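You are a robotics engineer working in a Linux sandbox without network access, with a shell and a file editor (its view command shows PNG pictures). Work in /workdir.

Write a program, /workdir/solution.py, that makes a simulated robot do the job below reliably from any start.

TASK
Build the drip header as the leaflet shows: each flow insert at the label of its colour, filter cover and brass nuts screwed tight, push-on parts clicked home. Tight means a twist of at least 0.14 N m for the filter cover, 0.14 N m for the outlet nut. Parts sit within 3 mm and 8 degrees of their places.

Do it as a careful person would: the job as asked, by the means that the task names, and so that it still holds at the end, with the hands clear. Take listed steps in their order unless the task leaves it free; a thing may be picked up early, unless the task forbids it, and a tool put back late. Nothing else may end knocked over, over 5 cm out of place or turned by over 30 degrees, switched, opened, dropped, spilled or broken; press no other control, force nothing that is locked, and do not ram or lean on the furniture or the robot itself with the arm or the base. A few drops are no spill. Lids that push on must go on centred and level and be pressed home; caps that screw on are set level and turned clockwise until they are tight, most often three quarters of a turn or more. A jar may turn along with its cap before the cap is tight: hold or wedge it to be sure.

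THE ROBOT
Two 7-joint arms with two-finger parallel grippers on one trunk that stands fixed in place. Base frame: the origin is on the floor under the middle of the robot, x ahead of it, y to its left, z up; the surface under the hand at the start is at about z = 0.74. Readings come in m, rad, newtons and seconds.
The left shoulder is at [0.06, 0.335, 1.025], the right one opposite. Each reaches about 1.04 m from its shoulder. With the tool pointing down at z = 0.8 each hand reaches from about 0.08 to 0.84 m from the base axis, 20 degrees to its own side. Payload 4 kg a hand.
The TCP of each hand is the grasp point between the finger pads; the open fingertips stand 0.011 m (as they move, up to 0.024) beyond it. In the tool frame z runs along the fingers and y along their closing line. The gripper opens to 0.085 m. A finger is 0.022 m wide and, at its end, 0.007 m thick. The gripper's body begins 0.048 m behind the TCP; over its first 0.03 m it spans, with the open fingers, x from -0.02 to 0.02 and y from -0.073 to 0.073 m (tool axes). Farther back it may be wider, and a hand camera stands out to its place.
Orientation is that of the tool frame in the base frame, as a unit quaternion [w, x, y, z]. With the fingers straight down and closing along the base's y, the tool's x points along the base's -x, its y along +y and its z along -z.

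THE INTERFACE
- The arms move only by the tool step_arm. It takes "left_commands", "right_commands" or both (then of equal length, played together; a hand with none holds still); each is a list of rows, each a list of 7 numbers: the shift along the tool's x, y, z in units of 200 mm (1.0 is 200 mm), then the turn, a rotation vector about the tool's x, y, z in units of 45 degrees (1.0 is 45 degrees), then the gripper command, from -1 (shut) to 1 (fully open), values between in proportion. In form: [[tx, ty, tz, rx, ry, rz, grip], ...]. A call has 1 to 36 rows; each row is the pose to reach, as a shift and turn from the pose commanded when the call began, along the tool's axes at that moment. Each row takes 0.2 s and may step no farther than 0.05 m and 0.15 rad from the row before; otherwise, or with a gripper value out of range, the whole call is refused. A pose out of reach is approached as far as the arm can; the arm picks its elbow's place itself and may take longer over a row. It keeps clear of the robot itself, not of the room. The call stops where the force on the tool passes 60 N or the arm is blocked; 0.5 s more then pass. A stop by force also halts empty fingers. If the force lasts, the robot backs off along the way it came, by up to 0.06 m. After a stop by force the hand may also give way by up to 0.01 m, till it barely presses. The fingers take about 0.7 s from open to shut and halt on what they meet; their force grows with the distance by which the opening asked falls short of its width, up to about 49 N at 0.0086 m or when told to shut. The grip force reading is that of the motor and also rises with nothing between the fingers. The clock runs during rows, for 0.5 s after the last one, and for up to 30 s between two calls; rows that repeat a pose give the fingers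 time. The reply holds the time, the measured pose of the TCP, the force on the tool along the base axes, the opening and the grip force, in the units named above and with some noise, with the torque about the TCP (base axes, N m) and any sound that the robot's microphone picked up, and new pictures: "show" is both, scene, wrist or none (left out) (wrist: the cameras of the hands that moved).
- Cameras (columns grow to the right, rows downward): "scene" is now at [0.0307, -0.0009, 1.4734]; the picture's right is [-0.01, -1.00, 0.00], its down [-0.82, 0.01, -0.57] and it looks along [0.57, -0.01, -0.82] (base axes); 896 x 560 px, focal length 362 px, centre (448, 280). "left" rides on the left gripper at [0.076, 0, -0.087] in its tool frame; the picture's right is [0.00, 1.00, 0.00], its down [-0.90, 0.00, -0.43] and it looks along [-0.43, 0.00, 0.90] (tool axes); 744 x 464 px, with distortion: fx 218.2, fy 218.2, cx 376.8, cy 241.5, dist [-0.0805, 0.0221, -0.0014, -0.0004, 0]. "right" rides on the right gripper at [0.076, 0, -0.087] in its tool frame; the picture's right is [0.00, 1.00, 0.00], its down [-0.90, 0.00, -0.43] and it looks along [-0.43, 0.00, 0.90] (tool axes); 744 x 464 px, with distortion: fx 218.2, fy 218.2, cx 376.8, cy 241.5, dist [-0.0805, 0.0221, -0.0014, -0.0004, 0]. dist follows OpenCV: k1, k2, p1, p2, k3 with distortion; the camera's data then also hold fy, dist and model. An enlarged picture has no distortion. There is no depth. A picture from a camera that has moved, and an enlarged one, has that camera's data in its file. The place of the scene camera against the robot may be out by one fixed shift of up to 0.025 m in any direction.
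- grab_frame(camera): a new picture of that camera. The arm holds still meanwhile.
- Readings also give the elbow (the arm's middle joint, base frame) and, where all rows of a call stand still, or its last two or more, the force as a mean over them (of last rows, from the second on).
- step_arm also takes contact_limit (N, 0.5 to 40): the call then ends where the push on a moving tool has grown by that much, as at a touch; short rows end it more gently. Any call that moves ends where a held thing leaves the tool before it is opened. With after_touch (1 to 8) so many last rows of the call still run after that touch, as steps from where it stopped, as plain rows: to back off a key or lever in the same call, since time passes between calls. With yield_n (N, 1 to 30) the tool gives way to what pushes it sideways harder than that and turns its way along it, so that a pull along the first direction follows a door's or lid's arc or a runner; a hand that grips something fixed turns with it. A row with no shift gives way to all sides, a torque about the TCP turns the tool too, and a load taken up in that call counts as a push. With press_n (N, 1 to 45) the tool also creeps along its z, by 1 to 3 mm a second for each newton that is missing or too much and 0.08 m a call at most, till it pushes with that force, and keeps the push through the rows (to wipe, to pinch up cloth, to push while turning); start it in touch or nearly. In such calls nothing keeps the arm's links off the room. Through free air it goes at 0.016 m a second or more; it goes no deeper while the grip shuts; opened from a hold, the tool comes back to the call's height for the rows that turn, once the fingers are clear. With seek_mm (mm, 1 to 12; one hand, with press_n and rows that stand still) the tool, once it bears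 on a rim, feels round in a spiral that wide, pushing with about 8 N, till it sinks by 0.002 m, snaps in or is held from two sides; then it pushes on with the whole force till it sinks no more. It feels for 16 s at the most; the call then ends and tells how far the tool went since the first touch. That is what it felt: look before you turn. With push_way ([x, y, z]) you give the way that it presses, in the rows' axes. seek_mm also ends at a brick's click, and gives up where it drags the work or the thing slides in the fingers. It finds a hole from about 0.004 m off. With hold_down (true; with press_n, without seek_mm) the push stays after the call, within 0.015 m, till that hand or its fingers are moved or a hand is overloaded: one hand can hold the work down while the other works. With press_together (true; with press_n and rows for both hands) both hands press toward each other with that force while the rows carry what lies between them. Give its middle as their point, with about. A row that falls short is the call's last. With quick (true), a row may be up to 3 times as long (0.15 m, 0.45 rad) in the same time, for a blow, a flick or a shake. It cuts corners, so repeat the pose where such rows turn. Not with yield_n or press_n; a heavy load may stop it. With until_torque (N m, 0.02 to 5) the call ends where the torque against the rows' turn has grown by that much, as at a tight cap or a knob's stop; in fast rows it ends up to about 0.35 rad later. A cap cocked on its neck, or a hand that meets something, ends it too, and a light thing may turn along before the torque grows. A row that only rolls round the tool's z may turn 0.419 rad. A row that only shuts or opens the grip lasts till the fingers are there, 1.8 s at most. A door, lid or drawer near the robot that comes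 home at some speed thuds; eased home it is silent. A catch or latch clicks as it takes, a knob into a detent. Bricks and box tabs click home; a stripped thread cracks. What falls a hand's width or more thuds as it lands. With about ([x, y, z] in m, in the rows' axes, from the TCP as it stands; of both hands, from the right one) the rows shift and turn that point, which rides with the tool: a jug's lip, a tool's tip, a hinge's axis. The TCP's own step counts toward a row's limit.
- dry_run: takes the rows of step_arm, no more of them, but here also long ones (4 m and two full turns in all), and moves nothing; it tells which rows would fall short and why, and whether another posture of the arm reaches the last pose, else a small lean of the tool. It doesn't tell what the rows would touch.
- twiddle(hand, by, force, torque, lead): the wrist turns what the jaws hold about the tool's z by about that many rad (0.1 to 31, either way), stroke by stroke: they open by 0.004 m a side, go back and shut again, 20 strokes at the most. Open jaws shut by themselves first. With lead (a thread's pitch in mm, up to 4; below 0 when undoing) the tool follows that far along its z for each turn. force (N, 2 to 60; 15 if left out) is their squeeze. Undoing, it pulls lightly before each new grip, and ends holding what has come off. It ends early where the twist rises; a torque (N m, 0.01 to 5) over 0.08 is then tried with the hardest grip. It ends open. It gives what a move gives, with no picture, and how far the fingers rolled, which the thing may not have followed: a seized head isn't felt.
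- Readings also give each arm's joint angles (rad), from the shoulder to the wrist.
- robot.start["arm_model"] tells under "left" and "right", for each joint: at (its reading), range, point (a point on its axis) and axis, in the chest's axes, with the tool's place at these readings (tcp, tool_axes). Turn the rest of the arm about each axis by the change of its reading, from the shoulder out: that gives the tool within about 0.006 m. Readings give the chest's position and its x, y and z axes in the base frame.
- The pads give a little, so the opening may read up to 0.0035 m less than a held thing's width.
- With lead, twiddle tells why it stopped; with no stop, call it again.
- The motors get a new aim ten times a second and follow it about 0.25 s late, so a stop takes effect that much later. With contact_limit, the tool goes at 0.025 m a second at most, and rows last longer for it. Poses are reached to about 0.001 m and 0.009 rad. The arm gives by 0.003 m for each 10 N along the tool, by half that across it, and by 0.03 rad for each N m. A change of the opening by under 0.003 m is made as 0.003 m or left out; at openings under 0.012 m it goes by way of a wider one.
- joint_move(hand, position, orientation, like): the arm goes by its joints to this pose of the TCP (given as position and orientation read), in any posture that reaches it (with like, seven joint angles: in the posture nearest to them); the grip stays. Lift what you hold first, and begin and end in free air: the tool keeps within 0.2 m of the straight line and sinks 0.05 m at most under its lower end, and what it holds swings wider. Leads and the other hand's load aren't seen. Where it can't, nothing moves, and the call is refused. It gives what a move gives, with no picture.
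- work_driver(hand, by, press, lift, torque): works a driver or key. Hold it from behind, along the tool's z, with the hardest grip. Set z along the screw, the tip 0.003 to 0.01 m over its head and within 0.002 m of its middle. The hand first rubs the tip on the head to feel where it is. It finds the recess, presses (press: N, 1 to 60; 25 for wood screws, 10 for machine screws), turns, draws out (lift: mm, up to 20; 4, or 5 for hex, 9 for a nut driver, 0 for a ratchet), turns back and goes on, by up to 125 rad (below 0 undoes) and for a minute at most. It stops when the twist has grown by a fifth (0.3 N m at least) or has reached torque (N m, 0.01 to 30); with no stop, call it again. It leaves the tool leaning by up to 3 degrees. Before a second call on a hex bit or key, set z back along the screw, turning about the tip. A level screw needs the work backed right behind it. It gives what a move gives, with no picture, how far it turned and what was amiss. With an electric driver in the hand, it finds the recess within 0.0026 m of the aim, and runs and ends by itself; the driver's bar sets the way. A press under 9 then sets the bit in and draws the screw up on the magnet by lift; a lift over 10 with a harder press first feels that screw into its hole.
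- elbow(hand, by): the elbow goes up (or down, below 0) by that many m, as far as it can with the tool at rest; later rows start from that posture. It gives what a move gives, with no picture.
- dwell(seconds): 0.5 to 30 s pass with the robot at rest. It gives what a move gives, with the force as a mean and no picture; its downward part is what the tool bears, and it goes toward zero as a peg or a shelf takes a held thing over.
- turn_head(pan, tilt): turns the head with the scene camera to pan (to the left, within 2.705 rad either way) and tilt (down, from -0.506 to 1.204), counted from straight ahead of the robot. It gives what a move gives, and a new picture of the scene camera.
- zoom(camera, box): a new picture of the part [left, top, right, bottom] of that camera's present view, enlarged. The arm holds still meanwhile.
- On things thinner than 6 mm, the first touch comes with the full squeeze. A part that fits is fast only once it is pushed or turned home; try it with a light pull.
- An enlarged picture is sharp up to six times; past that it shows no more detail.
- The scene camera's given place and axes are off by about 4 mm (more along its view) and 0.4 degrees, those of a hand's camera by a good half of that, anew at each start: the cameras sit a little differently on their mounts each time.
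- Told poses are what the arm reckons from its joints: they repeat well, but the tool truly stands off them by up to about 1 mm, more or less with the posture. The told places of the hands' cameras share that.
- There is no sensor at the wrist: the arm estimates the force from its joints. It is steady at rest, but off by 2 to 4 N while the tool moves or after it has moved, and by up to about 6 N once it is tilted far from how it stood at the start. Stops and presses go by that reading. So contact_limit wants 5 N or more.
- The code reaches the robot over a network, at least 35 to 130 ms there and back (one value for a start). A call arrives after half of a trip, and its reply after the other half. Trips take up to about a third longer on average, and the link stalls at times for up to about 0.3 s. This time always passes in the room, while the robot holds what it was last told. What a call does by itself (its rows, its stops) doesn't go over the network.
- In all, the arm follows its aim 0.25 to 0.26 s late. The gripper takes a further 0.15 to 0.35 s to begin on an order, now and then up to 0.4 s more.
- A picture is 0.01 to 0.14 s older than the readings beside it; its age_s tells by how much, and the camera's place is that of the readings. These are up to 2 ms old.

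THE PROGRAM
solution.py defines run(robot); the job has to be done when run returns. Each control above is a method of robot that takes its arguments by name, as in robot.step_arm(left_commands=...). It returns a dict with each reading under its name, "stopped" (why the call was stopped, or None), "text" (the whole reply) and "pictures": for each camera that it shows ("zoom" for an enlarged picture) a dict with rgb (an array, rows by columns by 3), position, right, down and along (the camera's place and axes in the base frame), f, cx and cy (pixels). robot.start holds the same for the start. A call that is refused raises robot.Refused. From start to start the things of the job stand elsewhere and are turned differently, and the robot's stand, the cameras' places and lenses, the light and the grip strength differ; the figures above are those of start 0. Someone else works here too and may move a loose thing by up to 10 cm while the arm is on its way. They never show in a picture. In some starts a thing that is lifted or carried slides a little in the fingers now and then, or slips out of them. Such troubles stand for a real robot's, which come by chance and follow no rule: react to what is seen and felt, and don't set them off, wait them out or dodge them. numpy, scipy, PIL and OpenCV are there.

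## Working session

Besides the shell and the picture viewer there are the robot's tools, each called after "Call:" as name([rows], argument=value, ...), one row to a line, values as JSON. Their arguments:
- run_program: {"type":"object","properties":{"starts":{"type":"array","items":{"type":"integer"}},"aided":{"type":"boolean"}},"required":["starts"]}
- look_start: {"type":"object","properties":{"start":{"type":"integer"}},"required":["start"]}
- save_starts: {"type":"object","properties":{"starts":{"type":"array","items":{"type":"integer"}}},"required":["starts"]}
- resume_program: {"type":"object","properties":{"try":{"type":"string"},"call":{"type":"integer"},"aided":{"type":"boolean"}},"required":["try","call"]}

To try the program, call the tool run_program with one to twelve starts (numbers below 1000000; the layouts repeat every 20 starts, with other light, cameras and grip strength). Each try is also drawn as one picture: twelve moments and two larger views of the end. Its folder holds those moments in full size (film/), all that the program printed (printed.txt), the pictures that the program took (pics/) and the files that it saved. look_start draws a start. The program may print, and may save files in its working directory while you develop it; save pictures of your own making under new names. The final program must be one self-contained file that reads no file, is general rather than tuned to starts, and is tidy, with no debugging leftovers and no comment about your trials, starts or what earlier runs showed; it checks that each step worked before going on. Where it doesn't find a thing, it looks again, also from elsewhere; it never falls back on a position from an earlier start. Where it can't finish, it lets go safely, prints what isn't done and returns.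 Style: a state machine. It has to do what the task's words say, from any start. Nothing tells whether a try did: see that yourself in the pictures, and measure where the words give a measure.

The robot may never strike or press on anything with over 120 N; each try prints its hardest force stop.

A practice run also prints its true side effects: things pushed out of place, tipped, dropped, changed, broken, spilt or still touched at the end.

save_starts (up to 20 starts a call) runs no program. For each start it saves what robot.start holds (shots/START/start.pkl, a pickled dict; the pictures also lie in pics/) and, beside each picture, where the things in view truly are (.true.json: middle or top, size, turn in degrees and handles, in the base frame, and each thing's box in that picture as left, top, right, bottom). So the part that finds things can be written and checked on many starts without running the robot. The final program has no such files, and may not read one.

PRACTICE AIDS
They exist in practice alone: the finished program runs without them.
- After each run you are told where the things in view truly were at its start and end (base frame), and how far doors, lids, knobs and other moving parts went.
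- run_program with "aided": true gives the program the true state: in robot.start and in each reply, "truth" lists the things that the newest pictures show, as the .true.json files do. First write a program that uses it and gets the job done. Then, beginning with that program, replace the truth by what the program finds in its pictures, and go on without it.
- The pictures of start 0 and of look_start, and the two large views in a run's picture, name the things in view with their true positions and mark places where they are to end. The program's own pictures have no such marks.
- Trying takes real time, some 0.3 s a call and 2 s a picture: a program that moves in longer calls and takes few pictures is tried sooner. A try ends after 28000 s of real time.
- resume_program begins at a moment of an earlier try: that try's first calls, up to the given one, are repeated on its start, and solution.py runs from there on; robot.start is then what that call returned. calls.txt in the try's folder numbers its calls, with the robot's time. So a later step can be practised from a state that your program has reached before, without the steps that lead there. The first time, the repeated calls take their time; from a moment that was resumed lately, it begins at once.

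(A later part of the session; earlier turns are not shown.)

```bash
cd /workdir && sed -n 2001,2349p solution.py
```

```text
        if not self.carry and self.looks < len(things):
            self.thing = things[self.looks]
            return State.LOOK
        self.carry = self.carry or planner.carry_to_free(seat, things)
        if not self.carry:
            raise Trouble(f"there is no way to take the {seat.kind.name}")
        self.thing, arm = self.carry.thing, self.carry.arm
        seen = self.view and self.thing.seen_in is self.view and self.view.camera is arm.camera
        near = askew(arm.pose.axes, self.carry.take.axes) < 40.0
        if seen and (self.thing.sure and near or self.looks > 3):
            return State.GRASP
        if self.looks > 7:
            raise Trouble(f"the {self.thing.kind.name} could not be made out")
        return State.LOOK

    def start_over(self):
        """Whether a part that stands on its seat has failed so often that it is taken off again."""
        return self.tries[self.seat] % 3 == 2 and not self.seat.fast

    def look(self):
        """Takes a close look at the part, from where the hand is about to come down on it."""
        world, thing, carry = self.world, self.thing, self.carry
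        arms = [carry.arm] if carry else self.arms
        self.looks += 1
        for arm in arms:
            arm.grip = min((carry or thing.kind).width + 0.025, FULL_OPENING)
        pose = None
        if carry and (thing.sure or self.looks == 1) and self.looks % 3:
            pose = carry.take.shifted(0.035 * (UP - carry.take.z))
            room = self.terrain().room([pose], hand_points(carry.arm.grip, 0.0), 15)[0]
            pose = pose.raised(max(0.015 - room, 0.0))
        if pose and carry.arm.most_strain([pose]) < 1.1:
            self.travel(carry.arm, pose)
            self.view = carry.arm.look(thing.middle, 0.19)
        else:
            end = thing.frame.z * (1.0 if self.looks % 2 else -1.0)

            def merit(eye):
                toward = unit(eye - thing.middle)
                return (min(toward[2], 0.7) + 0.3 * toward @ end - 2.0 * abs(abs(toward @ end) - 0.75)
                        - 2.0 * world.hidden(thing, eye))

            self.view = self.look_from_best(arms, thing.middle, 0.18, merit)
        count = len(world.things)
        evidence = world.update(self.view)
        strange = evidence.strange(thing.middle, 0.06) > 100.0 * MM * MM and self.looks == 1
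        return State.SURVEY if strange or len(world.things) < count else State.PLAN

    def grasp(self):
        carry, arm, kind = self.carry, self.carry.arm, self.thing.kind
        closing = carry.take.axes[:, 1]
        back = unit(UP - closing[2] * closing)
        self.view, self.looks = None, 0
        arm.grip = carry.width + 2.0 * FINGER_GAP
        above = carry.take.shifted(0.022 * back)
        height = max(arm.pose.p[2] - above.p[2], 0.0)
        if askew(arm.pose.axes, above.axes) < 40.0 and self.terrain().room(
                between(arm.pose, above.raised(height), 0.01), hand_points(carry.width), 4).min() > 0.005:
            arm.go(above, [above.raised(height)])
        else:
            self.travel(arm, above, 0.3 * MM)
        if arm.feel(carry.take, 8.0) and norm(arm.pose.p - carry.take.p) > 1.5 * MM:
            raise Trouble(f"the fingers met something beside the {kind.name}")
        arm.go(carry.take)
        arm.set_grip(0.0)
        self.check_grip()
        self.holding = True
        self.world.things.remove(self.thing)
        if self.world.seated(self.thing) and kind.joint == SCREW and not self.start_over():
            return State.SCREW
        arm.follow(between(arm.aim, carry.take.shifted(0.024 * back), 0.012))
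        self.check_grip()
        return State.BRING

    def check_grip(self):
        if not -6.0 * MM < self.carry.arm.width - self.carry.width < 3.0 * MM:
            raise Trouble(f"the {self.thing.kind.name} is not in the fingers as it should be")

    def bring(self):
        carry = self.carry
        self.travel(carry.arm, carry.put.raised((self.world.entry(carry.seat) if carry.seat else 0.012) + 0.008))
        self.check_grip()
        return State.INSERT if carry.seat else State.SET_DOWN

    def look_at_held(self, point):
        """Looks at the held part and at the point under it, and notes how the part sits in the fingers."""
        carry, arm, thing = self.carry, self.carry.arm, self.thing
        thing.frame = arm.pose @ carry.held
        view, others = arm.look((thing.middle + point) / 2.0, 0.21), self.world.solids()
        closing, up = arm.pose.axes[:, 1], thing.frame.z
        fits = []
        for span, sideways, lengthways in MM * np.array([[4.0, 2.0, 0.01], [10.0, 0.7, 6.0]]):
            seen = replace(thing)
            twists = freedom([sideways * np.cross(closing, up), 0.5 * MM * closing, lengthways * up],
                             [0.05 * closing])
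            fits.append((trace_thing(seen, [view], others, span, twists), seen))
            if fits[0][0] > 0.3 and norm(fits[0][1].middle - thing.middle) < 3.3 * MM:
                break
        found, seen = max(fits, key=lambda entry: entry[0] + 8.0 * (thing.middle - entry[1].middle)[2])
        if found < 0.25:
            raise Trouble(f"the {thing.kind.name} has moved in the fingers")
        thing.frame, carry.held = seen.frame, arm.pose.inverse @ seen.frame
        return view

    def set_down(self):
        carry = self.carry
        goal = carry.put @ carry.held
        self.look_at_held(goal.to_base(self.thing.kind.middle))
        self.lower_and_let_go(aligned(carry.put, carry.held, goal), 0.01)
        return State.PLAN

    def lower_and_let_go(self, put, height):
        """Sets the held part down by feel, from this height."""
        arm, thing = self.carry.arm, self.thing
        arm.go(put.raised(height))
        if not arm.feel(put.raised(-0.016)):
            raise Trouble(f"the {thing.kind.name} did not touch the mat")
        frame = arm.pose @ self.carry.held
        middle = frame.to_base(thing.kind.middle)
        lean = min(thing.kind.leans, key=lambda lean: abs(lean - angle(frame.z, UP)))
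        thing.frame = resting(thing.kind, middle, bearing(frame.z), lean, TABLE_Z)
        self.let_go()

    def let_go(self):
        """Opens the fingers and lifts them off the part."""
        arm = self.carry.arm
        arm.set_grip(min(max(arm.width, self.carry.width) + 2.0 * FINGER_GAP, FULL_OPENING))
        if self.holding:
            self.world.things.append(self.thing)
        self.holding = False
        arm.follow([*between(arm.aim, arm.aim.raised(0.02), 0.012), *[arm.aim.raised(0.04)] * 2])
        arm.aim = arm.pose

    # ------------------------------------------------------------ fitting a part

    def find_seat(self, view, others):
        """The seat's place as this view shows it, if enough of the header shows round it."""
        world = self.world
        header, found = fit(world.body(), world.header, freedom(MM * np.diag([2.0, 2.0, 0.3])), [view],
                            [*others, *solids_of(world.things)], near=(world.place(self.seat).p, 0.07))
        return (header if found > 0.2 else world.header) @ self.seat.foot

    def height_over_seat(self):
        """How far the held part is above its place."""
        return (self.carry.arm.pose @ self.carry.held).p[2] - self.world.place(self.seat).p[2]

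    def insert(self):
        """Lines the part up with its seat by eye, and lowers it by feel."""
        carry, arm, kind = self.carry, self.carry.arm, self.seat.kind
        self.seat.fast = False
        for entry in sorted({self.world.entry(self.seat), SOCKET_DEPTH}, reverse=True):
            arm.go(carry.put.raised(entry + 0.008))
            view = self.look_at_held(self.world.place(self.seat).p)
            carry.put = aligned(carry.put, carry.held, self.find_seat(view, self.thing.solids))
        arm.go(carry.put.raised(SOCKET_DEPTH + 0.004), tolerance=0.15 * MM)
        idle_force = arm.force
        arm.feel(carry.put.raised(-0.012), 7.0)
        height, entered = self.height_over_seat(), (9.0 if kind.joint == SCREW else 5.0) * MM
        if height > entered:
            arm.press_down(10.0, seek_mm=4)
            height = self.height_over_seat()
            arm.ease_off(idle_force)
        self.check_grip()
        if height > entered:
            raise Trouble(f"the {kind.name} did not go into its socket")
        return State.SCREW if kind.joint == SCREW else State.RELEASE

    def screw(self):
        """Turns the part about its own axis, stroke by stroke, until the twist stops it again and again."""
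        carry, arm = self.carry, self.carry.arm
        start, height = arm.pose, max(self.height_over_seat(), 0.0)
        centre, total, stops = (start @ carry.held).p, 0.0, 0

        def poses(first, last, sunk, lead):
            return [start.turned(-math.radians(a) * UP, centre).raised(-sunk - lead * a / 360.0)
                    for a in np.linspace(first, last, int(abs(last - first) / ROW_TURN) + 2)[1:]]

        while True:
            done, stopped, sunk = 0.0, None, min(THREAD_PITCH * total / 360.0, height)
            twist = TIGHT_TWIST if total < 360.0 * (THREAD_TURNS + 0.5) else LEAST_TWIST
            while not stopped and done < carry.stroke - 5.0:
                stopped = arm.send(poses(done, min(done + 150.0, carry.stroke), sunk + MM, THREAD_PITCH),
                                   until_torque=twist)["stopped"]
                done += wrap(bearing(start.axes[:, 1]) - bearing(arm.pose.axes[:, 1]) - done)
            total += done
            stops = 0 if not stopped else stops + 1 if done < 30.0 else 1
            if stops >= (4 if total < 350.0 * THREAD_TURNS else 2 if total < 360.0 * (THREAD_TURNS + 1) else 1):
                break
            if total > 360.0 * (THREAD_TURNS + 3):
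                raise Trouble(f"the {self.seat.kind.name} did not come tight")
            arm.set_grip(carry.width + 2.0 * FINGER_GAP)
            back = poses(done, 0.0, min(THREAD_PITCH * total / 360.0, height), 0.0)
            arm.go(back[-1], back[:-1], 1.3 * MM)
            arm.set_grip(0.0)
            self.check_grip()
        arm.follow(poses(done, done + 12.0, sunk, 0.0))
        arm.aim = arm.pose
        if self.height_over_seat() > 3.0 * MM and height > 3.0 * MM:
            raise Trouble(f"the {self.seat.kind.name} did not run down its thread")
        self.seat.fast = True
        return State.RELEASE

    def release(self):
        self.thing.frame = self.world.place(self.seat)
        self.let_go()
        return State.PRESS if self.seat.kind.joint == CLICK else State.INSPECT

    def press(self):
        """Presses the part home from above with the shut fingers."""
        seat = self.seat
        self.thing.frame = self.world.place(seat)
        terrain, top = self.terrain(), self.thing.frame.p + seat.kind.height * UP
        choices = []
        for arm, yaw, tilt in itertools.product(self.arms, SPINS, (0, 10, 20, 30, 40, -10, -20)):
            axes = tool_pose(top, yaw, tilt).axes
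            pose = Frame(top - axes @ [-np.sign(tilt) * PAD_HALF_WIDTH, 0.0, fingertip(0.0)], axes)
            if (arm.most_strain([pose, pose.raised(0.04)]) < 1.0
                    and terrain.room([pose.raised(0.004)], hand_points(0.0, 0.0), 6)[0] > 0.0):
                choices.append((tilt ** 2 / 15.0 + askew(axes, arm.pose.axes) / 20.0 + 25.0 * arm.parked,
                                arm, pose))
        if not choices:
            raise Trouble(f"there is no way to press the {seat.kind.name}")
        _, arm, pose = min(choices, key=lambda choice: choice[0])
        arm.grip = 0.0
        self.travel(arm, pose.raised(0.025))
        arm.set_grip(0.0)
        arm.go(pose.raised(0.012))
        idle_force = arm.force
        if not arm.feel(pose.raised(-0.012), 7.0) or arm.pose.p[2] < pose.p[2] - 0.004:
            self.world.clear_seat()
            raise Trouble(f"the {seat.kind.name} is not on its seat")
        arm.press_until_heard(idle_force)
        arm.follow([pose.raised(0.015), pose.raised(0.04)])
        arm.aim = arm.pose
        self.listen()
        if not seat.fast:
            raise Trouble(f"the {seat.kind.name} did not click")
        return State.INSPECT

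    def inspect(self):
        """Checks in a picture, and if need be in a second one, that the part stands at its place."""
        world, seat, thing = self.world, self.seat, self.thing
        for arm in self.arms:
            arm.grip = arm.grip if arm.parked else max(arm.grip, 0.03)
        for slope in (28.0, 45.0):
            def merit(eye):
                return min(angle(unit(eye - thing.middle), UP), slope) / 30.0 - world.hidden(thing, eye)

            view = self.look_from_best(self.arms, thing.middle, 0.17, merit)
            place = self.find_seat(view, [])
            seen = world.on_seat(view, place)
            if seen and abs(seen.frame.p[2] - place.p[2]) < 2.5 * MM:
                world.clear_seat()
                seat.done = True
                return State.PLAN
        if seen:
            seat.fast = False
        else:
            world.clear_seat()
        raise Trouble(f"the {seat.kind.name} is not at its place")

    # ------------------------------------------------------------ troubles and the end

    def recover(self):
        """Gets the hands empty and clear."""
        self.view, self.looks = None, 0
        try:
            self.empty_hand()
            for arm in self.arms:
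                arm.aim = arm.aim if arm.parked else arm.pose
                self.park(arm)
        except TROUBLES as trouble:
            print(f"RECOVER: {trouble}")
            self.holding = False
            for arm in self.arms:
                self.back_out(arm)
        if self.tries[self.seat] >= TRIES_PER_SEAT:
            return State.FINISH
        return State.SURVEY if self.world.seats else State.SET_UP

    def empty_hand(self):
        """Leaves a held part on its seat if it is there, or else takes it back to where it was."""
        if not self.carry or self.carry.arm.parked:
            return
        carry, arm, thing = self.carry, self.carry.arm, self.thing
        arm.aim = arm.pose
        if self.holding:
            arm.set_grip(arm.grip)
            self.holding = arm.width > 4.0 * MM
        if self.holding:
            thing.frame = arm.pose @ carry.held
        if not self.holding or self.world.seated(thing):
            self.let_go()
        else:
            self.travel(arm, carry.take.raised(0.035))
            self.lower_and_let_go(carry.take, 0.03)

    def back_out(self, arm):
        """Opens the hand, lifts it as far as it goes and takes it to rest by the joints."""
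        for step in (lambda: arm.set_grip(min(arm.width + 0.01, FULL_OPENING)),
                     lambda: arm.follow([arm.pose.raised(0.05)]),
                     lambda: arm.follow([arm.pose.shifted(np.array([-0.05, 0.0, 0.08]))]), arm.unwind):
            try:
                arm.aim = arm.pose
                step()
            except Trouble as trouble:
                print(f"RECOVER: {trouble}")

    def review(self):
        """Looks over the finished header and takes up again any seat that is in doubt."""
        world = self.world
        for arm in self.arms:
            self.park(arm)
        if self.steps[State.REVIEW]:
            return State.FINISH
        self.steps[State.REVIEW] += 1
        view = self.scene_view().coarse(world.header.p, 1.0 * MM)
        doubted = []
        for seat in world.seats:
            if seat.kind.joint != DROP:
                seat.done = False
                share = Evidence(view, world.fixed()).support([Solid(seat.kind.shape, world.place(seat))])[1]
                seat.done = True
                if share < 0.1 or (self.popped and seat.kind.joint == CLICK):
                    doubted.append(seat)
        for seat in doubted:
            seat.done = False
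            world.things.append(Thing(seat.kind, world.place(seat)))
        return State.PLAN

    def finish(self):
        try:
            for arm in self.arms:
                self.park(arm)
        except TROUBLES as trouble:
            print(f"FINISH: {trouble}")
        left = [f"{seat.kind.name} ({seat.kind.joint})" for seat in self.world.seats if not seat.done]
        print("The drip header is built." if self.world.seats and not left
              else f"Not done: {', '.join(left) or 'the header was not found'}.")


def aligned(tool, held, goal):
    """The tool pose nearest to this one that puts the held part at the goal."""
    part = tool @ held
    return tool.turned(np.cross(part.z, goal.z), part.p).shifted(goal.p - part.p)


def run(robot):
    Job(robot).run()
```

Call:
run_program(starts=[301,303,304,307,309,310,318,319,320,322,325,328], aided=false)

```text
start 301: the program ran to its end; ended at 2050 s after 1090 calls; force stops 0; side effects: none; picture: runs/023_start301/film.png
truly, at the start (base frame, m): filter screen middle [0.413, -0.043, 0.773], turned 92.0 degrees; pressure cartridge middle [0.39, 0.034, 0.758], turned 32.0 degrees; blue flow insert middle [0.462, 0.028, 0.756], turned -163.0 degrees; yellow flow insert middle [0.584, 0.252, 0.756], turned -70.0 degrees; green flow insert middle [0.488, -0.023, 0.756], turned 117.0 degrees; orange flow insert middle [0.538, 0.191, 0.762], turned -87.0 degrees; filter cover middle [0.403, 0.145, 0.763], turned -147.0 degrees; cartridge cap middle [0.461, 0.293, 0.757], turned -131.0 degrees; pressure gauge middle [0.588, 0.437, 0.76], turned -171.0 degrees; air vent middle [0.371, 0.264, 0.751], turned 148.0 degrees; valve handwheel middle [0.35, -0.093, 0.748], turned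 -37.0 degrees; valve handwheel middle [0.557, 0.003, 0.748], turned -34.0 degrees; valve handwheel middle [0.67, -0.323, 0.748], turned -170.0 degrees; valve handwheel middle [0.499, -0.137, 0.748], turned -102.0 degrees; outlet nut middle [0.562, -0.114, 0.754], turned 31.0 degrees; outlet nut middle [0.505, -0.216, 0.754], turned 56.0 degrees
truly, at the end (base frame, m): filter screen middle [0.723, 0.17, 0.825], turned -163.0 degrees; pressure cartridge middle [0.722, 0.11, 0.808], turned -58.0 degrees; blue flow insert middle [0.624, 0.075, 0.8], turned 122.0 degrees; yellow flow insert middle [0.624, 0.015, 0.8], turned 36.0 degrees; green flow insert middle [0.624, -0.045, 0.8], turned 101.0 degrees; orange flow insert middle [0.624, -0.105, 0.8], turned -47.0 degrees; filter cover middle [0.722, 0.17, 0.828], turned -179.0 degrees; cartridge cap middle [0.722, 0.11, 0.811], turned 150.0 degrees; pressure gauge middle [0.722, -0.015, 0.809], turned -127.0 degrees; air vent middle [0.722, -0.135, 0.811], turned 105.0 degrees; valve handwheel middle [0.676, -0.105, 0.796], turned -39.0 degrees; valve handwheel middle [0.676, 0.075, 0.796], turned -4.0 degrees; valve handwheel middle [0.676, -0.045, 0.796], turned 139.0 degrees; valve handwheel middle [0.676, 0.015, 0.796], turned 154.0 degrees; outlet nut middle [0.624, 0.015, 0.812], turned 179.0 degrees; outlet nut middle [0.624, 0.075, 0.812], turned -20.0 degrees
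BRING: the part slipped out of the left hand
GRASP: the brass nut is not in the fingers as it should be
The drip header is built.

start 303: the program ran to its end; ended at 1723 s after 925 calls; force stops 0; side effects: none; picture: runs/023_start303/film.png
truly, at the start (base frame, m): filter screen middle [0.393, 0.222, 0.773], turned -132.0 degrees; pressure cartridge middle [0.417, -0.014, 0.758], turned -87.0 degrees; blue flow insert middle [0.456, 0.092, 0.756], turned -40.0 degrees; yellow flow insert middle [0.485, 0.295, 0.756], turned -84.0 degrees; green flow insert middle [0.376, 0.05, 0.756], turned -170.0 degrees; orange flow insert middle [0.462, 0.215, 0.756], turned -108.0 degrees; filter cover middle [0.313, 0.221, 0.763], turned 76.0 degrees; cartridge cap middle [0.661, 0.254, 0.757], turned -158.0 degrees; pressure gauge middle [0.693, 0.329, 0.76], turned -20.0 degrees; air vent middle [0.406, 0.355, 0.751], turned 162.0 degrees; valve handwheel middle [0.471, -0.138, 0.748], turned -74.0 degrees; valve handwheel middle [0.548, -0.081, 0.748], turned -63.0 degrees; valve handwheel middle [0.675, -0.198, 0.748], turned 68.0 degrees; valve handwheel middle [0.349, -0.087, 0.748], turned 84.0 degrees; outlet nut middle [0.494, -0.015, 0.754], turned 48.0 degrees; outlet nut middle [0.532, -0.146, 0.768], turned -104.0 degrees
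truly, at the end (base frame, m): filter screen middle [0.722, 0.17, 0.825], turned -27.0 degrees; pressure cartridge middle [0.722, 0.11, 0.808], turned 168.0 degrees; blue flow insert middle [0.624, 0.075, 0.8], turned 65.0 degrees; yellow flow insert middle [0.624, 0.015, 0.8], turned -84.0 degrees; green flow insert middle [0.624, -0.046, 0.8], turned 174.0 degrees; orange flow insert middle [0.624, -0.106, 0.8], turned -78.0 degrees; filter cover middle [0.722, 0.17, 0.828], turned 15.0 degrees; cartridge cap middle [0.722, 0.11, 0.811], turned 150.0 degrees; pressure gauge middle [0.722, -0.015, 0.809], turned 24.0 degrees; air vent middle [0.722, -0.135, 0.811], turned 119.0 degrees; valve handwheel middle [0.676, 0.015, 0.796], turned -179.0 degrees; valve handwheel middle [0.676, 0.075, 0.796], turned 117.0 degrees; valve handwheel middle [0.676, -0.045, 0.796], turned 27.0 degrees; valve handwheel middle [0.676, -0.105, 0.796], turned -51.0 degrees; outlet nut middle [0.624, -0.045, 0.812], turned -118.0 degrees; outlet nut middle [0.624, 0.075, 0.812], turned -89.0 degrees
The drip header is built.

start 304: the program ran to its end; ended at 1908 s after 1009 calls; force stops 0; side effects: none; picture: runs/023_start304/film.png
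truly, at the start (base frame, m): filter screen middle [0.52, -0.067, 0.773], turned 57.0 degrees; pressure cartridge middle [0.579, -0.189, 0.758], turned 3.0 degrees; blue flow insert middle [0.563, -0.102, 0.756], turned 33.0 degrees; yellow flow insert middle [0.508, 0.024, 0.756], turned 130.0 degrees; green flow insert middle [0.597, -0.071, 0.756], turned -123.0 degrees; orange flow insert middle [0.634, 0.158, 0.746], turned 3.0 degrees; filter cover middle [0.447, 0.23, 0.763], turned 126.0 degrees; cartridge cap middle [0.461, -0.171, 0.757], turned 20.0 degrees; pressure gauge middle [0.734, 0.232, 0.76], turned -20.0 degrees; air vent middle [0.523, 0.212, 0.752], turned 121.0 degrees; valve handwheel middle [0.533, -0.22, 0.748], turned 80.0 degrees; valve handwheel middle [0.473, -0.295, 0.748], turned 158.0 degrees; valve handwheel middle [0.605, -0.117, 0.748], turned 24.0 degrees; valve handwheel middle [0.418, -0.375, 0.748], turned -34.0 degrees; outlet nut middle [0.58, -0.249, 0.754], turned -180.0 degrees; outlet nut middle [0.697, -0.296, 0.754], turned -133.0 degrees
truly, at the end (base frame, m): filter screen middle [0.772, 0.07, 0.825], turned 117.0 degrees; pressure cartridge middle [0.772, 0.009, 0.808], turned 123.0 degrees; blue flow insert middle [0.674, -0.025, 0.8], turned -45.0 degrees; yellow flow insert middle [0.674, -0.086, 0.8], turned -126.0 degrees; green flow insert middle [0.674, -0.146, 0.8], turned 146.0 degrees; orange flow insert middle [0.674, -0.205, 0.8], turned 135.0 degrees; filter cover middle [0.772, 0.07, 0.828], turned 120.0 degrees; cartridge cap middle [0.772, 0.01, 0.811], turned 165.0 degrees; pressure gauge middle [0.772, -0.115, 0.809], turned -123.0 degrees; air vent middle [0.772, -0.235, 0.811], turned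 113.0 degrees; valve handwheel middle [0.726, -0.025, 0.796], turned 144.0 degrees; valve handwheel middle [0.726, -0.145, 0.796], turned 53.0 degrees; valve handwheel middle [0.726, -0.085, 0.796], turned 159.0 degrees; valve handwheel middle [0.726, -0.205, 0.796], turned 54.0 degrees; outlet nut middle [0.674, -0.025, 0.812], turned 61.0 degrees; outlet nut middle [0.674, -0.205, 0.812], turned 168.0 degrees
The drip header is built.

start 307: the program ran to its end; ended at 32 s after 56 calls; force stops 0; side effects: none; picture: runs/023_start307/film.png
truly, at the start (base frame, m): filter screen middle [0.445, 0.284, 0.773], turned 157.0 degrees; pressure cartridge middle [0.47, 0.028, 0.758], turned 108.0 degrees; blue flow insert middle [0.532, -0.057, 0.756], turned -130.0 degrees; yellow flow insert middle [0.528, 0.166, 0.762], turned -90.0 degrees; green flow insert middle [0.53, -0.022, 0.756], turned -168.0 degrees; orange flow insert middle [0.343, 0.039, 0.756], turned -123.0 degrees; filter cover middle [0.352, 0.22, 0.763], turned 134.0 degrees; cartridge cap middle [0.377, -0.028, 0.757], turned 178.0 degrees; pressure gauge middle [0.688, 0.401, 0.76], turned -15.0 degrees; air vent middle [0.764, 0.232, 0.751], turned 116.0 degrees; valve handwheel middle [0.599, -0.5, 0.748], turned -89.0 degrees; valve handwheel middle [0.383, -0.177, 0.748], turned -45.0 degrees; valve handwheel middle [0.595, -0.448, 0.748], turned -89.0 degrees; valve handwheel middle [0.464, -0.214, 0.748], turned 130.0 degrees; outlet nut middle [0.559, -0.114, 0.754], turned 17.0 degrees; outlet nut middle [0.639, -0.264, 0.754], turned -42.0 degrees
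truly, at the end (base frame, m): filter screen middle [0.445, 0.284, 0.773], turned 157.0 degrees; pressure cartridge middle [0.47, 0.028, 0.758], turned 108.0 degrees; blue flow insert middle [0.532, -0.057, 0.756], turned -130.0 degrees; yellow flow insert middle [0.528, 0.166, 0.762], turned -90.0 degrees; green flow insert middle [0.53, -0.022, 0.756], turned -168.0 degrees; orange flow insert middle [0.343, 0.039, 0.756], turned -123.0 degrees; filter cover middle [0.352, 0.22, 0.763], turned 134.0 degrees; cartridge cap middle [0.377, -0.028, 0.757], turned 178.0 degrees; pressure gauge middle [0.688, 0.401, 0.76], turned -15.0 degrees; air vent middle [0.764, 0.232, 0.751], turned 116.0 degrees; valve handwheel middle [0.599, -0.5, 0.748], turned -89.0 degrees; valve handwheel middle [0.383, -0.177, 0.748], turned -45.0 degrees; valve handwheel middle [0.595, -0.448, 0.748], turned -89.0 degrees; valve handwheel middle [0.464, -0.214, 0.748], turned 130.0 degrees; outlet nut middle [0.559, -0.114, 0.754], turned 17.0 degrees; outlet nut middle [0.639, -0.264, 0.754], turned -42.0 degrees
SET_UP: the header was not recognised
SET_UP: the header was not recognised
SET_UP: the header was not seen
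SET_UP: the header was not recognised
SET_UP: the header was not recognised
SET_UP: the header was not seen
SET_UP: the header was not recognised
SET_UP: the header was not recognised
Not done: the header was not found.

start 309: the program ran to its end; ended at 1937 s after 998 calls; force stops 0; side effects: none; picture: runs/023_start309/film.png
truly, at the start (base frame, m): filter screen middle [0.566, -0.132, 0.773], turned 92.0 degrees; pressure cartridge middle [0.605, 0.376, 0.758], turned -133.0 degrees; blue flow insert middle [0.547, 0.092, 0.762], turned -89.0 degrees; yellow flow insert middle [0.468, 0.135, 0.756], turned 134.0 degrees; green flow insert middle [0.548, 0.048, 0.762], turned -89.0 degrees; orange flow insert middle [0.546, 0.136, 0.762], turned -89.0 degrees; filter cover middle [0.463, 0.287, 0.763], turned -21.0 degrees; cartridge cap middle [0.515, -0.016, 0.757], turned 73.0 degrees; pressure gauge middle [0.365, 0.347, 0.76], turned 106.0 degrees; air vent middle [0.369, 0.205, 0.751], turned 137.0 degrees; valve handwheel middle [0.456, 0.068, 0.748], turned 49.0 degrees; valve handwheel middle [0.666, -0.399, 0.748], turned -62.0 degrees; valve handwheel middle [0.374, -0.086, 0.748], turned 105.0 degrees; valve handwheel middle [0.473, -0.312, 0.748], turned 9.0 degrees; outlet nut middle [0.494, -0.136, 0.754], turned -116.0 degrees; outlet nut middle [0.513, -0.217, 0.754], turned 48.0 degrees
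truly, at the end (base frame, m): filter screen middle [0.723, 0.12, 0.825], turned -162.0 degrees; pressure cartridge middle [0.722, 0.06, 0.808], turned 152.0 degrees; blue flow insert middle [0.624, 0.025, 0.8], turned -165.0 degrees; yellow flow insert middle [0.624, -0.035, 0.8], turned 44.0 degrees; green flow insert middle [0.624, -0.095, 0.8], turned -148.0 degrees; orange flow insert middle [0.624, -0.155, 0.8], turned -148.0 degrees; filter cover middle [0.722, 0.12, 0.828], turned 135.0 degrees; cartridge cap middle [0.722, 0.06, 0.811], turned 176.0 degrees; pressure gauge middle [0.722, -0.065, 0.809], turned 1.0 degrees; air vent middle [0.722, -0.185, 0.811], turned 89.0 degrees; valve handwheel middle [0.676, 0.025, 0.796], turned -130.0 degrees; valve handwheel middle [0.676, -0.035, 0.796], turned 163.0 degrees; valve handwheel middle [0.676, -0.155, 0.796], turned -150.0 degrees; valve handwheel middle [0.676, -0.095, 0.796], turned -35.0 degrees; outlet nut middle [0.624, -0.095, 0.812], turned 170.0 degrees; outlet nut middle [0.624, 0.025, 0.812], turned -139.0 degrees
The drip header is built.

start 310: the program ran to its end; ended at 1792 s after 964 calls; force stops 0; side effects: none; picture: runs/023_start310/film.png
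truly, at the start (base frame, m): filter screen middle [0.411, 0.062, 0.773], turned 51.0 degrees; pressure cartridge middle [0.502, 0.41, 0.758], turned 63.0 degrees; blue flow insert middle [0.455, 0.103, 0.756], turned 85.0 degrees; yellow flow insert middle [0.643, 0.234, 0.756], turned -18.0 degrees; green flow insert middle [0.457, 0.05, 0.756], turned 54.0 degrees; orange flow insert middle [0.565, 0.161, 0.756], turned 141.0 degrees; filter cover middle [0.431, 0.285, 0.763], turned -24.0 degrees; cartridge cap middle [0.331, 0.065, 0.757], turned 174.0 degrees; pressure gauge middle [0.682, 0.375, 0.76], turned 33.0 degrees; air vent middle [0.508, 0.016, 0.751], turned 81.0 degrees; valve handwheel middle [0.453, 0.005, 0.748], turned -125.0 degrees; valve handwheel middle [0.427, -0.381, 0.748], turned 142.0 degrees; valve handwheel middle [0.394, -0.262, 0.748], turned -157.0 degrees; valve handwheel middle [0.521, -0.162, 0.748], turned 107.0 degrees; outlet nut middle [0.544, -0.079, 0.754], turned -68.0 degrees; outlet nut middle [0.467, -0.056, 0.768], turned -80.0 degrees
truly, at the end (base frame, m): filter screen middle [0.722, 0.17, 0.825], turned 6.0 degrees; pressure cartridge middle [0.722, 0.109, 0.808], turned 33.0 degrees; blue flow insert middle [0.624, 0.075, 0.8], turned 25.0 degrees; yellow flow insert middle [0.624, 0.015, 0.8], turned -33.0 degrees; green flow insert middle [0.624, -0.046, 0.8], turned 40.0 degrees; orange flow insert middle [0.624, -0.106, 0.8], turned -114.0 degrees; filter cover middle [0.722, 0.17, 0.828], turned -134.0 degrees; cartridge cap middle [0.722, 0.11, 0.811], turned 140.0 degrees; pressure gauge middle [0.722, -0.015, 0.809], turned 76.0 degrees; air vent middle [0.722, -0.135, 0.811], turned -107.0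 degrees; valve handwheel middle [0.676, 0.075, 0.796], turned -125.0 degrees; valve handwheel middle [0.676, -0.045, 0.796], turned 49.0 degrees; valve handwheel middle [0.676, -0.105, 0.796], turned -69.0 degrees; valve handwheel middle [0.676, 0.015, 0.796], turned -178.0 degrees; outlet nut middle [0.624, 0.015, 0.812], turned -152.0 degrees; outlet nut middle [0.624, 0.075, 0.812], turned -64.0 degrees
GRASP: the fingers met something beside the filter cover
The drip header is built.

start 318: the program ran to its end; ended at 2006 s after 1020 calls; force stops 0; side effects: none; picture: runs/023_start318/film.png
truly, at the start (base frame, m): filter screen middle [0.441, 0.013, 0.773], turned 28.0 degrees; pressure cartridge middle [0.437, -0.103, 0.758], turned 128.0 degrees; blue flow insert middle [0.443, 0.18, 0.746], turned -84.0 degrees; yellow flow insert middle [0.619, 0.25, 0.756], turned 117.0 degrees; green flow insert middle [0.497, 0.033, 0.756], turned -138.0 degrees; orange flow insert middle [0.571, 0.185, 0.756], turned -40.0 degrees; filter cover middle [0.312, 0.278, 0.763], turned -162.0 degrees; cartridge cap middle [0.741, 0.314, 0.757], turned 166.0 degrees; pressure gauge middle [0.306, 0.182, 0.76], turned -110.0 degrees; air vent middle [0.412, 0.294, 0.751], turned -161.0 degrees; valve handwheel middle [0.595, -0.355, 0.748], turned -108.0 degrees; valve handwheel middle [0.417, 0.213, 0.748], turned -145.0 degrees; valve handwheel middle [0.555, 0.054, 0.748], turned 100.0 degrees; valve handwheel middle [0.326, -0.135, 0.748], turned 153.0 degrees; outlet nut middle [0.534, -0.037, 0.754], turned -112.0 degrees; outlet nut middle [0.557, -0.144, 0.754], turned -20.0 degrees
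truly, at the end (base frame, m): filter screen middle [0.722, 0.17, 0.825], turned 135.0 degrees; pressure cartridge middle [0.722, 0.11, 0.808], turned 36.0 degrees; blue flow insert middle [0.624, 0.075, 0.8], turned 90.0 degrees; yellow flow insert middle [0.624, 0.015, 0.8], turned 73.0 degrees; green flow insert middle [0.624, -0.045, 0.8], turned -152.0 degrees; orange flow insert middle [0.624, -0.105, 0.8], turned -25.0 degrees; filter cover middle [0.722, 0.17, 0.828], turned 132.0 degrees; cartridge cap middle [0.722, 0.11, 0.811], turned 159.0 degrees; pressure gauge middle [0.722, -0.015, 0.809], turned 174.0 degrees; air vent middle [0.722, -0.135, 0.811], turned 105.0 degrees; valve handwheel middle [0.676, 0.015, 0.796], turned -77.0 degrees; valve handwheel middle [0.676, -0.045, 0.796], turned 126.0 degrees; valve handwheel middle [0.676, 0.075, 0.796], turned 130.0 degrees; valve handwheel middle [0.676, -0.105, 0.796], turned -177.0 degrees; outlet nut middle [0.624, 0.015, 0.812], turned 42.0 degrees; outlet nut middle [0.624, -0.105, 0.812], turned -28.0 degrees
The drip header is built.

start 319: the program ran to its end; ended at 1837 s after 979 calls; force stops 0; side effects: none; picture: runs/023_start319/film.png
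truly, at the start (base frame, m): filter screen middle [0.535, 0.004, 0.773], turned 125.0 degrees; pressure cartridge middle [0.443, -0.026, 0.758], turned -60.0 degrees; blue flow insert middle [0.534, 0.108, 0.762], turned -93.0 degrees; yellow flow insert middle [0.431, 0.136, 0.756], turned 89.0 degrees; green flow insert middle [0.531, 0.064, 0.762], turned -93.0 degrees; orange flow insert middle [0.625, 0.288, 0.756], turned 2.0 degrees; filter cover middle [0.366, 0.32, 0.763], turned -112.0 degrees; cartridge cap middle [0.375, 0.021, 0.757], turned 106.0 degrees; pressure gauge middle [0.441, 0.075, 0.76], turned -106.0 degrees; air vent middle [0.5, 0.494, 0.751], turned -156.0 degrees; valve handwheel middle [0.526, -0.266, 0.748], turned -27.0 degrees; valve handwheel middle [0.63, -0.201, 0.748], turned -173.0 degrees; valve handwheel middle [0.351, -0.197, 0.748], turned 88.0 degrees; valve handwheel middle [0.451, -0.28, 0.748], turned 111.0 degrees; outlet nut middle [0.505, -0.078, 0.754], turned -62.0 degrees; outlet nut middle [0.409, -0.126, 0.754], turned 65.0 degrees
truly, at the end (base frame, m): filter screen middle [0.722, 0.169, 0.825], turned -134.0 degrees; pressure cartridge middle [0.722, 0.109, 0.808], turned -45.0 degrees; blue flow insert middle [0.624, 0.075, 0.8], turned -153.0 degrees; yellow flow insert middle [0.624, 0.014, 0.8], turned -1.0 degrees; green flow insert middle [0.624, -0.046, 0.8], turned -92.0 degrees; orange flow insert middle [0.624, -0.105, 0.8], turned 108.0 degrees; filter cover middle [0.722, 0.17, 0.828], turned 26.0 degrees; cartridge cap middle [0.722, 0.11, 0.811], turned 153.0 degrees; pressure gauge middle [0.722, -0.015, 0.809], turned 136.0 degrees; air vent middle [0.722, -0.135, 0.811], turned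 106.0 degrees; valve handwheel middle [0.676, 0.015, 0.796], turned -162.0 degrees; valve handwheel middle [0.676, 0.075, 0.796], turned -59.0 degrees; valve handwheel middle [0.676, -0.105, 0.796], turned 148.0 degrees; valve handwheel middle [0.676, -0.045, 0.796], turned -38.0 degrees; outlet nut middle [0.624, -0.105, 0.812], turned 16.0 degrees; outlet nut middle [0.624, 0.015, 0.812], turned -90.0 degrees
The drip header is built.

start 320: the program ran to its end; ended at 1913 s after 999 calls; force stops 0; side effects: none; picture: runs/023_start320/film.png
truly, at the start (base frame, m): filter screen middle [0.664, 0.255, 0.773], turned -122.0 degrees; pressure cartridge middle [0.469, 0.168, 0.758], turned 96.0 degrees; blue flow insert middle [0.568, 0.079, 0.756], turned 79.0 degrees; yellow flow insert middle [0.519, 0.197, 0.756], turned -106.0 degrees; green flow insert middle [0.559, -0.029, 0.756], turned -41.0 degrees; orange flow insert middle [0.404, 0.02, 0.756], turned 162.0 degrees; filter cover middle [0.438, 0.377, 0.763], turned -8.0 degrees; cartridge cap middle [0.674, 0.44, 0.757], turned -65.0 degrees; pressure gauge middle [0.379, 0.215, 0.76], turned 136.0 degrees; air vent middle [0.457, 0.248, 0.751], turned 131.0 degrees; valve handwheel middle [0.439, 0.088, 0.748], turned -2.0 degrees; valve handwheel middle [0.729, -0.304, 0.748], turned 3.0 degrees; valve handwheel middle [0.713, -0.231, 0.748], turned -169.0 degrees; valve handwheel middle [0.416, -0.101, 0.748], turned 69.0 degrees; outlet nut middle [0.515, -0.115, 0.754], turned -11.0 degrees; outlet nut middle [0.35, -0.102, 0.754], turned -9.0 degrees
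truly, at the end (base frame, m): filter screen middle [0.722, 0.12, 0.825], turned 178.0 degrees; pressure cartridge middle [0.722, 0.06, 0.808], turned -114.0 degrees; blue flow insert middle [0.624, 0.026, 0.8], turned 4.0 degrees; yellow flow insert middle [0.625, -0.035, 0.8], turned -166.0 degrees; green flow insert middle [0.624, -0.095, 0.8], turned 155.0 degrees; orange flow insert middle [0.624, -0.155, 0.8], turned 147.0 degrees; filter cover middle [0.722, 0.12, 0.828], turned -18.0 degrees; cartridge cap middle [0.722, 0.06, 0.811], turned 180.0 degrees; pressure gauge middle [0.722, -0.065, 0.809], turned 15.0 degrees; air vent middle [0.722, -0.185, 0.811], turned 90.0 degrees; valve handwheel middle [0.676, -0.035, 0.796], turned 12.0 degrees; valve handwheel middle [0.676, 0.025, 0.796], turned 153.0 degrees; valve handwheel middle [0.676, -0.155, 0.796], turned -154.0 degrees; valve handwheel middle [0.676, -0.095, 0.796], turned 144.0 degrees; outlet nut middle [0.624, 0.025, 0.812], turned -165.0 degrees; outlet nut middle [0.624, -0.095, 0.812], turned -162.0 degrees
The drip header is built.

start 322: the program ran to its end; ended at 1965 s after 1042 calls; force stops 0; side effects: none; picture: runs/023_start322/film.png
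truly, at the start (base frame, m): filter screen middle [0.487, 0.328, 0.773], turned 162.0 degrees; pressure cartridge middle [0.586, 0.281, 0.758], turned -62.0 degrees; blue flow insert middle [0.528, 0.128, 0.762], turned -90.0 degrees; yellow flow insert middle [0.485, 0.199, 0.756], turned -93.0 degrees; green flow insert middle [0.564, -0.056, 0.756], turned -74.0 degrees; orange flow insert middle [0.569, 0.183, 0.756], turned 107.0 degrees; filter cover middle [0.421, 0.401, 0.763], turned 45.0 degrees; cartridge cap middle [0.403, 0.181, 0.757], turned -97.0 degrees; pressure gauge middle [0.599, 0.387, 0.755], turned -72.0 degrees; air vent middle [0.454, 0.238, 0.752], turned -75.0 degrees; valve handwheel middle [0.561, -0.142, 0.748], turned 63.0 degrees; valve handwheel middle [0.474, 0.055, 0.748], turned -56.0 degrees; valve handwheel middle [0.422, -0.058, 0.748], turned 0.0 degrees; valve handwheel middle [0.508, -0.313, 0.748], turned 177.0 degrees; outlet nut middle [0.511, -0.014, 0.754], turned 139.0 degrees; outlet nut middle [0.654, -0.248, 0.754], turned 85.0 degrees
truly, at the end (base frame, m): filter screen middle [0.722, 0.169, 0.825], turned 117.0 degrees; pressure cartridge middle [0.722, 0.109, 0.808], turned -46.0 degrees; blue flow insert middle [0.624, 0.075, 0.8], turned -90.0 degrees; yellow flow insert middle [0.624, 0.015, 0.8], turned 12.0 degrees; green flow insert middle [0.624, -0.045, 0.8], turned -74.0 degrees; orange flow insert middle [0.624, -0.105, 0.8], turned -148.0 degrees; filter cover middle [0.722, 0.17, 0.828], turned 150.0 degrees; cartridge cap middle [0.722, 0.11, 0.811], turned 179.0 degrees; pressure gauge middle [0.722, -0.015, 0.809], turned -45.0 degrees; air vent middle [0.722, -0.135, 0.811], turned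 75.0 degrees; valve handwheel middle [0.676, 0.075, 0.796], turned -70.0 degrees; valve handwheel middle [0.676, 0.015, 0.796], turned 35.0 degrees; valve handwheel middle [0.676, -0.105, 0.796], turned -15.0 degrees; valve handwheel middle [0.676, -0.045, 0.796], turned 102.0 degrees; outlet nut middle [0.624, -0.045, 0.812], turned 156.0 degrees; outlet nut middle [0.624, -0.105, 0.812], turned -103.0 degrees
GRASP: the part slipped out of the left hand
The drip header is built.

start 325: the program ran to its end; ended at 1803 s after 962 calls; force stops 0; side effects: none; picture: runs/023_start325/film.png
truly, at the start (base frame, m): filter screen middle [0.693, 0.367, 0.773], turned 156.0 degrees; pressure cartridge middle [0.507, 0.438, 0.758], turned -58.0 degrees; blue flow insert middle [0.491, 0.17, 0.762], turned -110.0 degrees; yellow flow insert middle [0.642, 0.341, 0.756], turned 42.0 degrees; green flow insert middle [0.526, 0.063, 0.756], turned -158.0 degrees; orange flow insert middle [0.506, 0.212, 0.762], turned -110.0 degrees; filter cover middle [0.405, 0.442, 0.763], turned -84.0 degrees; cartridge cap middle [0.496, -0.005, 0.757], turned 141.0 degrees; pressure gauge middle [0.353, 0.137, 0.76], turned -117.0 degrees; air vent middle [0.581, 0.521, 0.751], turned 131.0 degrees; valve handwheel middle [0.689, -0.168, 0.748], turned -86.0 degrees; valve handwheel middle [0.305, -0.073, 0.748], turned -155.0 degrees; valve handwheel middle [0.312, -0.285, 0.748], turned -167.0 degrees; valve handwheel middle [0.459, -0.24, 0.748], turned 81.0 degrees; outlet nut middle [0.429, 0.015, 0.768], turned -62.0 degrees; outlet nut middle [0.58, -0.204, 0.754], turned -102.0 degrees
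truly, at the end (base frame, m): filter screen middle [0.723, 0.22, 0.825], turned 111.0 degrees; pressure cartridge middle [0.722, 0.16, 0.808], turned -74.0 degrees; blue flow insert middle [0.624, 0.126, 0.8], turned -170.0 degrees; yellow flow insert middle [0.624, 0.065, 0.8], turned 28.0 degrees; green flow insert middle [0.624, 0.005, 0.8], turned -157.0 degrees; orange flow insert middle [0.624, -0.055, 0.8], turned -146.0 degrees; filter cover middle [0.722, 0.22, 0.828], turned 39.0 degrees; cartridge cap middle [0.722, 0.16, 0.811], turned 152.0 degrees; pressure gauge middle [0.722, 0.035, 0.809], turned 123.0 degrees; air vent middle [0.722, -0.085, 0.811], turned 110.0 degrees; valve handwheel middle [0.676, 0.065, 0.796], turned -150.0 degrees; valve handwheel middle [0.676, 0.005, 0.796], turned 71.0 degrees; valve handwheel middle [0.676, -0.055, 0.796], turned 114.0 degrees; valve handwheel middle [0.676, 0.125, 0.796], turned -114.0 degrees; outlet nut middle [0.624, 0.125, 0.812], turned 177.0 degrees; outlet nut middle [0.624, -0.055, 0.812], turned 63.0 degrees
The drip header is built.

start 328: the program ran to its end; ended at 2119 s after 1124 calls; force stops 0; side effects: none; picture: runs/023_start328/film.png
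truly, at the start (base frame, m): filter screen middle [0.491, 0.251, 0.773], turned -103.0 degrees; pressure cartridge middle [0.598, -0.133, 0.758], turned -118.0 degrees; blue flow insert middle [0.618, 0.127, 0.756], turned -175.0 degrees; yellow flow insert middle [0.474, 0.202, 0.756], turned 97.0 degrees; green flow insert middle [0.578, 0.084, 0.762], turned -90.0 degrees; orange flow insert middle [0.658, 0.232, 0.756], turned 14.0 degrees; filter cover middle [0.383, 0.239, 0.763], turned 177.0 degrees; cartridge cap middle [0.385, 0.016, 0.757], turned -156.0 degrees; pressure gauge middle [0.469, 0.135, 0.76], turned -148.0 degrees; air vent middle [0.613, 0.453, 0.751], turned -146.0 degrees; valve handwheel middle [0.532, -0.132, 0.748], turned 15.0 degrees; valve handwheel middle [0.59, -0.412, 0.748], turned 70.0 degrees; valve handwheel middle [0.375, -0.071, 0.748], turned 37.0 degrees; valve handwheel middle [0.482, -0.313, 0.748], turned -141.0 degrees; outlet nut middle [0.54, -0.057, 0.754], turned -106.0 degrees; outlet nut middle [0.641, -0.193, 0.754], turned 162.0 degrees
truly, at the end (base frame, m): filter screen middle [0.772, 0.17, 0.825], turned 92.0 degrees; pressure cartridge middle [0.772, 0.11, 0.808], turned -59.0 degrees; blue flow insert middle [0.674, 0.075, 0.8], turned -145.0 degrees; yellow flow insert middle [0.674, 0.014, 0.8], turned 82.0 degrees; green flow insert middle [0.675, -0.045, 0.8], turned -135.0 degrees; orange flow insert middle [0.674, -0.105, 0.8], turned 58.0 degrees; filter cover middle [0.772, 0.17, 0.828], turned 135.0 degrees; cartridge cap middle [0.772, 0.11, 0.811], turned 165.0 degrees; pressure gauge middle [0.772, -0.015, 0.809], turned 105.0 degrees; air vent middle [0.772, -0.135, 0.811], turned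 120.0 degrees; valve handwheel middle [0.726, 0.075, 0.796], turned 104.0 degrees; valve handwheel middle [0.726, 0.015, 0.796], turned 15.0 degrees; valve handwheel middle [0.726, -0.105, 0.796], turned 174.0 degrees; valve handwheel middle [0.726, -0.045, 0.796], turned 53.0 degrees; outlet nut middle [0.674, 0.075, 0.812], turned 24.0 degrees; outlet nut middle [0.674, -0.045, 0.812], turned 169.0 degrees
GRASP: the handwheel is not in the fingers as it should be
GRASP: the part slipped out of the left hand
The drip header is built.
```

```bash
cd /workdir && ls runs/023_start307 runs/023_start307/pics | head -60; cat runs/023_start307/calls.txt | head -20; ls dev
```

```text
runs/023_start307:
calls.txt
film
film.png
pics
printed.txt
solution.py

runs/023_start307/pics:
000_left.json
000_left.png
000_right.json
000_right.png
000_scene.json
000_scene.png
004_scene.json
004_scene.png
005_zoom.json
005_zoom.png
006_zoom.json
006_zoom.png
007_zoom.json
007_zoom.png
008_zoom.json
008_zoom.png
011_scene.json
011_scene.png
012_zoom.json
012_zoom.png
013_zoom.json
013_zoom.png
014_zoom.json
014_zoom.png
015_zoom.json
015_zoom.png
018_scene.json
018_scene.png
019_zoom.json
019_zoom.png
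020_zoom.json
020_zoom.png
021_zoom.json
021_zoom.png
022_zoom.json
022_zoom.png
025_scene.json
025_scene.png
026_zoom.json
026_zoom.png
027_zoom.json
027_zoom.png
028_zoom.json
028_zoom.png
029_zoom.json
029_zoom.png
032_scene.json
032_scene.png
033_zoom.json
033_zoom.png
034_zoom.json
1 2.9 s joint_move
2 6.0 s joint_move
3 7.1 s turn_head
4 7.2 s zoom
5 7.4 s zoom
6 7.5 s zoom
7 7.6 s zoom
8 8.7 s joint_move
9 9.5 s joint_move
10 10.6 s turn_head
11 10.7 s zoom
12 10.8 s zoom
13 11.0 s zoom
14 11.1 s zoom
15 12.1 s joint_move
16 12.9 s joint_move
17 14.0 s turn_head
18 14.2 s zoom
19 14.3 s zoom
20 14.4 s zoom
__pycache__
a.txt
b.txt
ba.py
ba2.py
ba3.py
c11.txt
c8.txt
cal_0_left.pkl
cal_0_right.pkl
cal_12_left.pkl
cal_12_right.pkl
cal_14_left.pkl
cal_14_right.pkl
cal_16_left.pkl
cal_16_right.pkl
cal_17_left.pkl
cal_17_right.pkl
cal_18_left.pkl
cal_18_right.pkl
cal_19_left.pkl
cal_19_right.pkl
cal_1_left.pkl
cal_1_right.pkl
cal_2_left.pkl
cal_2_right.pkl
cal_4_left.pkl
cal_4_right.pkl
cal_5_left.pkl
cal_5_right.pkl
cal_7_left.pkl
cal_7_right.pkl
cal_8_left.pkl
cal_8_right.pkl
cal_9_left.pkl
cal_9_right.pkl
calh.py
chain.py
chain2.py
chain3.py
col.pkl
col.py
core.py
core0.py
data.py
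dbg.py
det.py
det0.png
det1.png
det12.png
det14.png
det16.png
det17.png
det18.png
det19.png
det2.png
det2.py
det4.png
det5.png
det7.png
det8.png
det9.png
e.py
e1.py
e2.py
ed.py
exp1.py
exp5.py
fail_2_1_13.pkl
g4.py
geo1.py
geo2.py
geo3.py
gl.py
he_left_0.5.npy
he_left_0.npy
he_right_0.5.npy
he_right_0.npy
heldstat.py
hooks.py
hp.pkl
lib0.py
log.txt
m0.png
m1.png
mk.sh
model0.py
mont.py
mos0.png
mos1.png
mos12.png
mos14.png
mos16.png
mos17.png
mos18.png
mos19.png
mos2.png
mos5.png
mos7.png
mos8.png
mos9.png
moved.py
o.png
o2.png
old_c_arm.py
pairs.py
pairs_cap.pkl
pairs_cartridge.pkl
pairs_cover.pkl
pairs_gauge.pkl
pairs_handwheel.pkl
pairs_insert.pkl
pairs_nut.pkl
pairs_screen.pkl
pairs_vent.pkl
pf.pkl
plan.py
pp.pkl
r0.pkl
r9.pkl
s.png
s1.png
s2.png
screwstat.py
seatstat.py
sheet.py
sock.pkl
t1.py
t2.py
t3.py
t4.py
t5.py
t6.py
tt.py
vis.py
w0.pkl
w1.pkl
w12.pkl
w14.pkl
w16.pkl
w17.pkl
w18.pkl
w19.pkl
w2.pkl
w4.pkl
w5.pkl
w7.pkl
w8.pkl
w9.pkl
```

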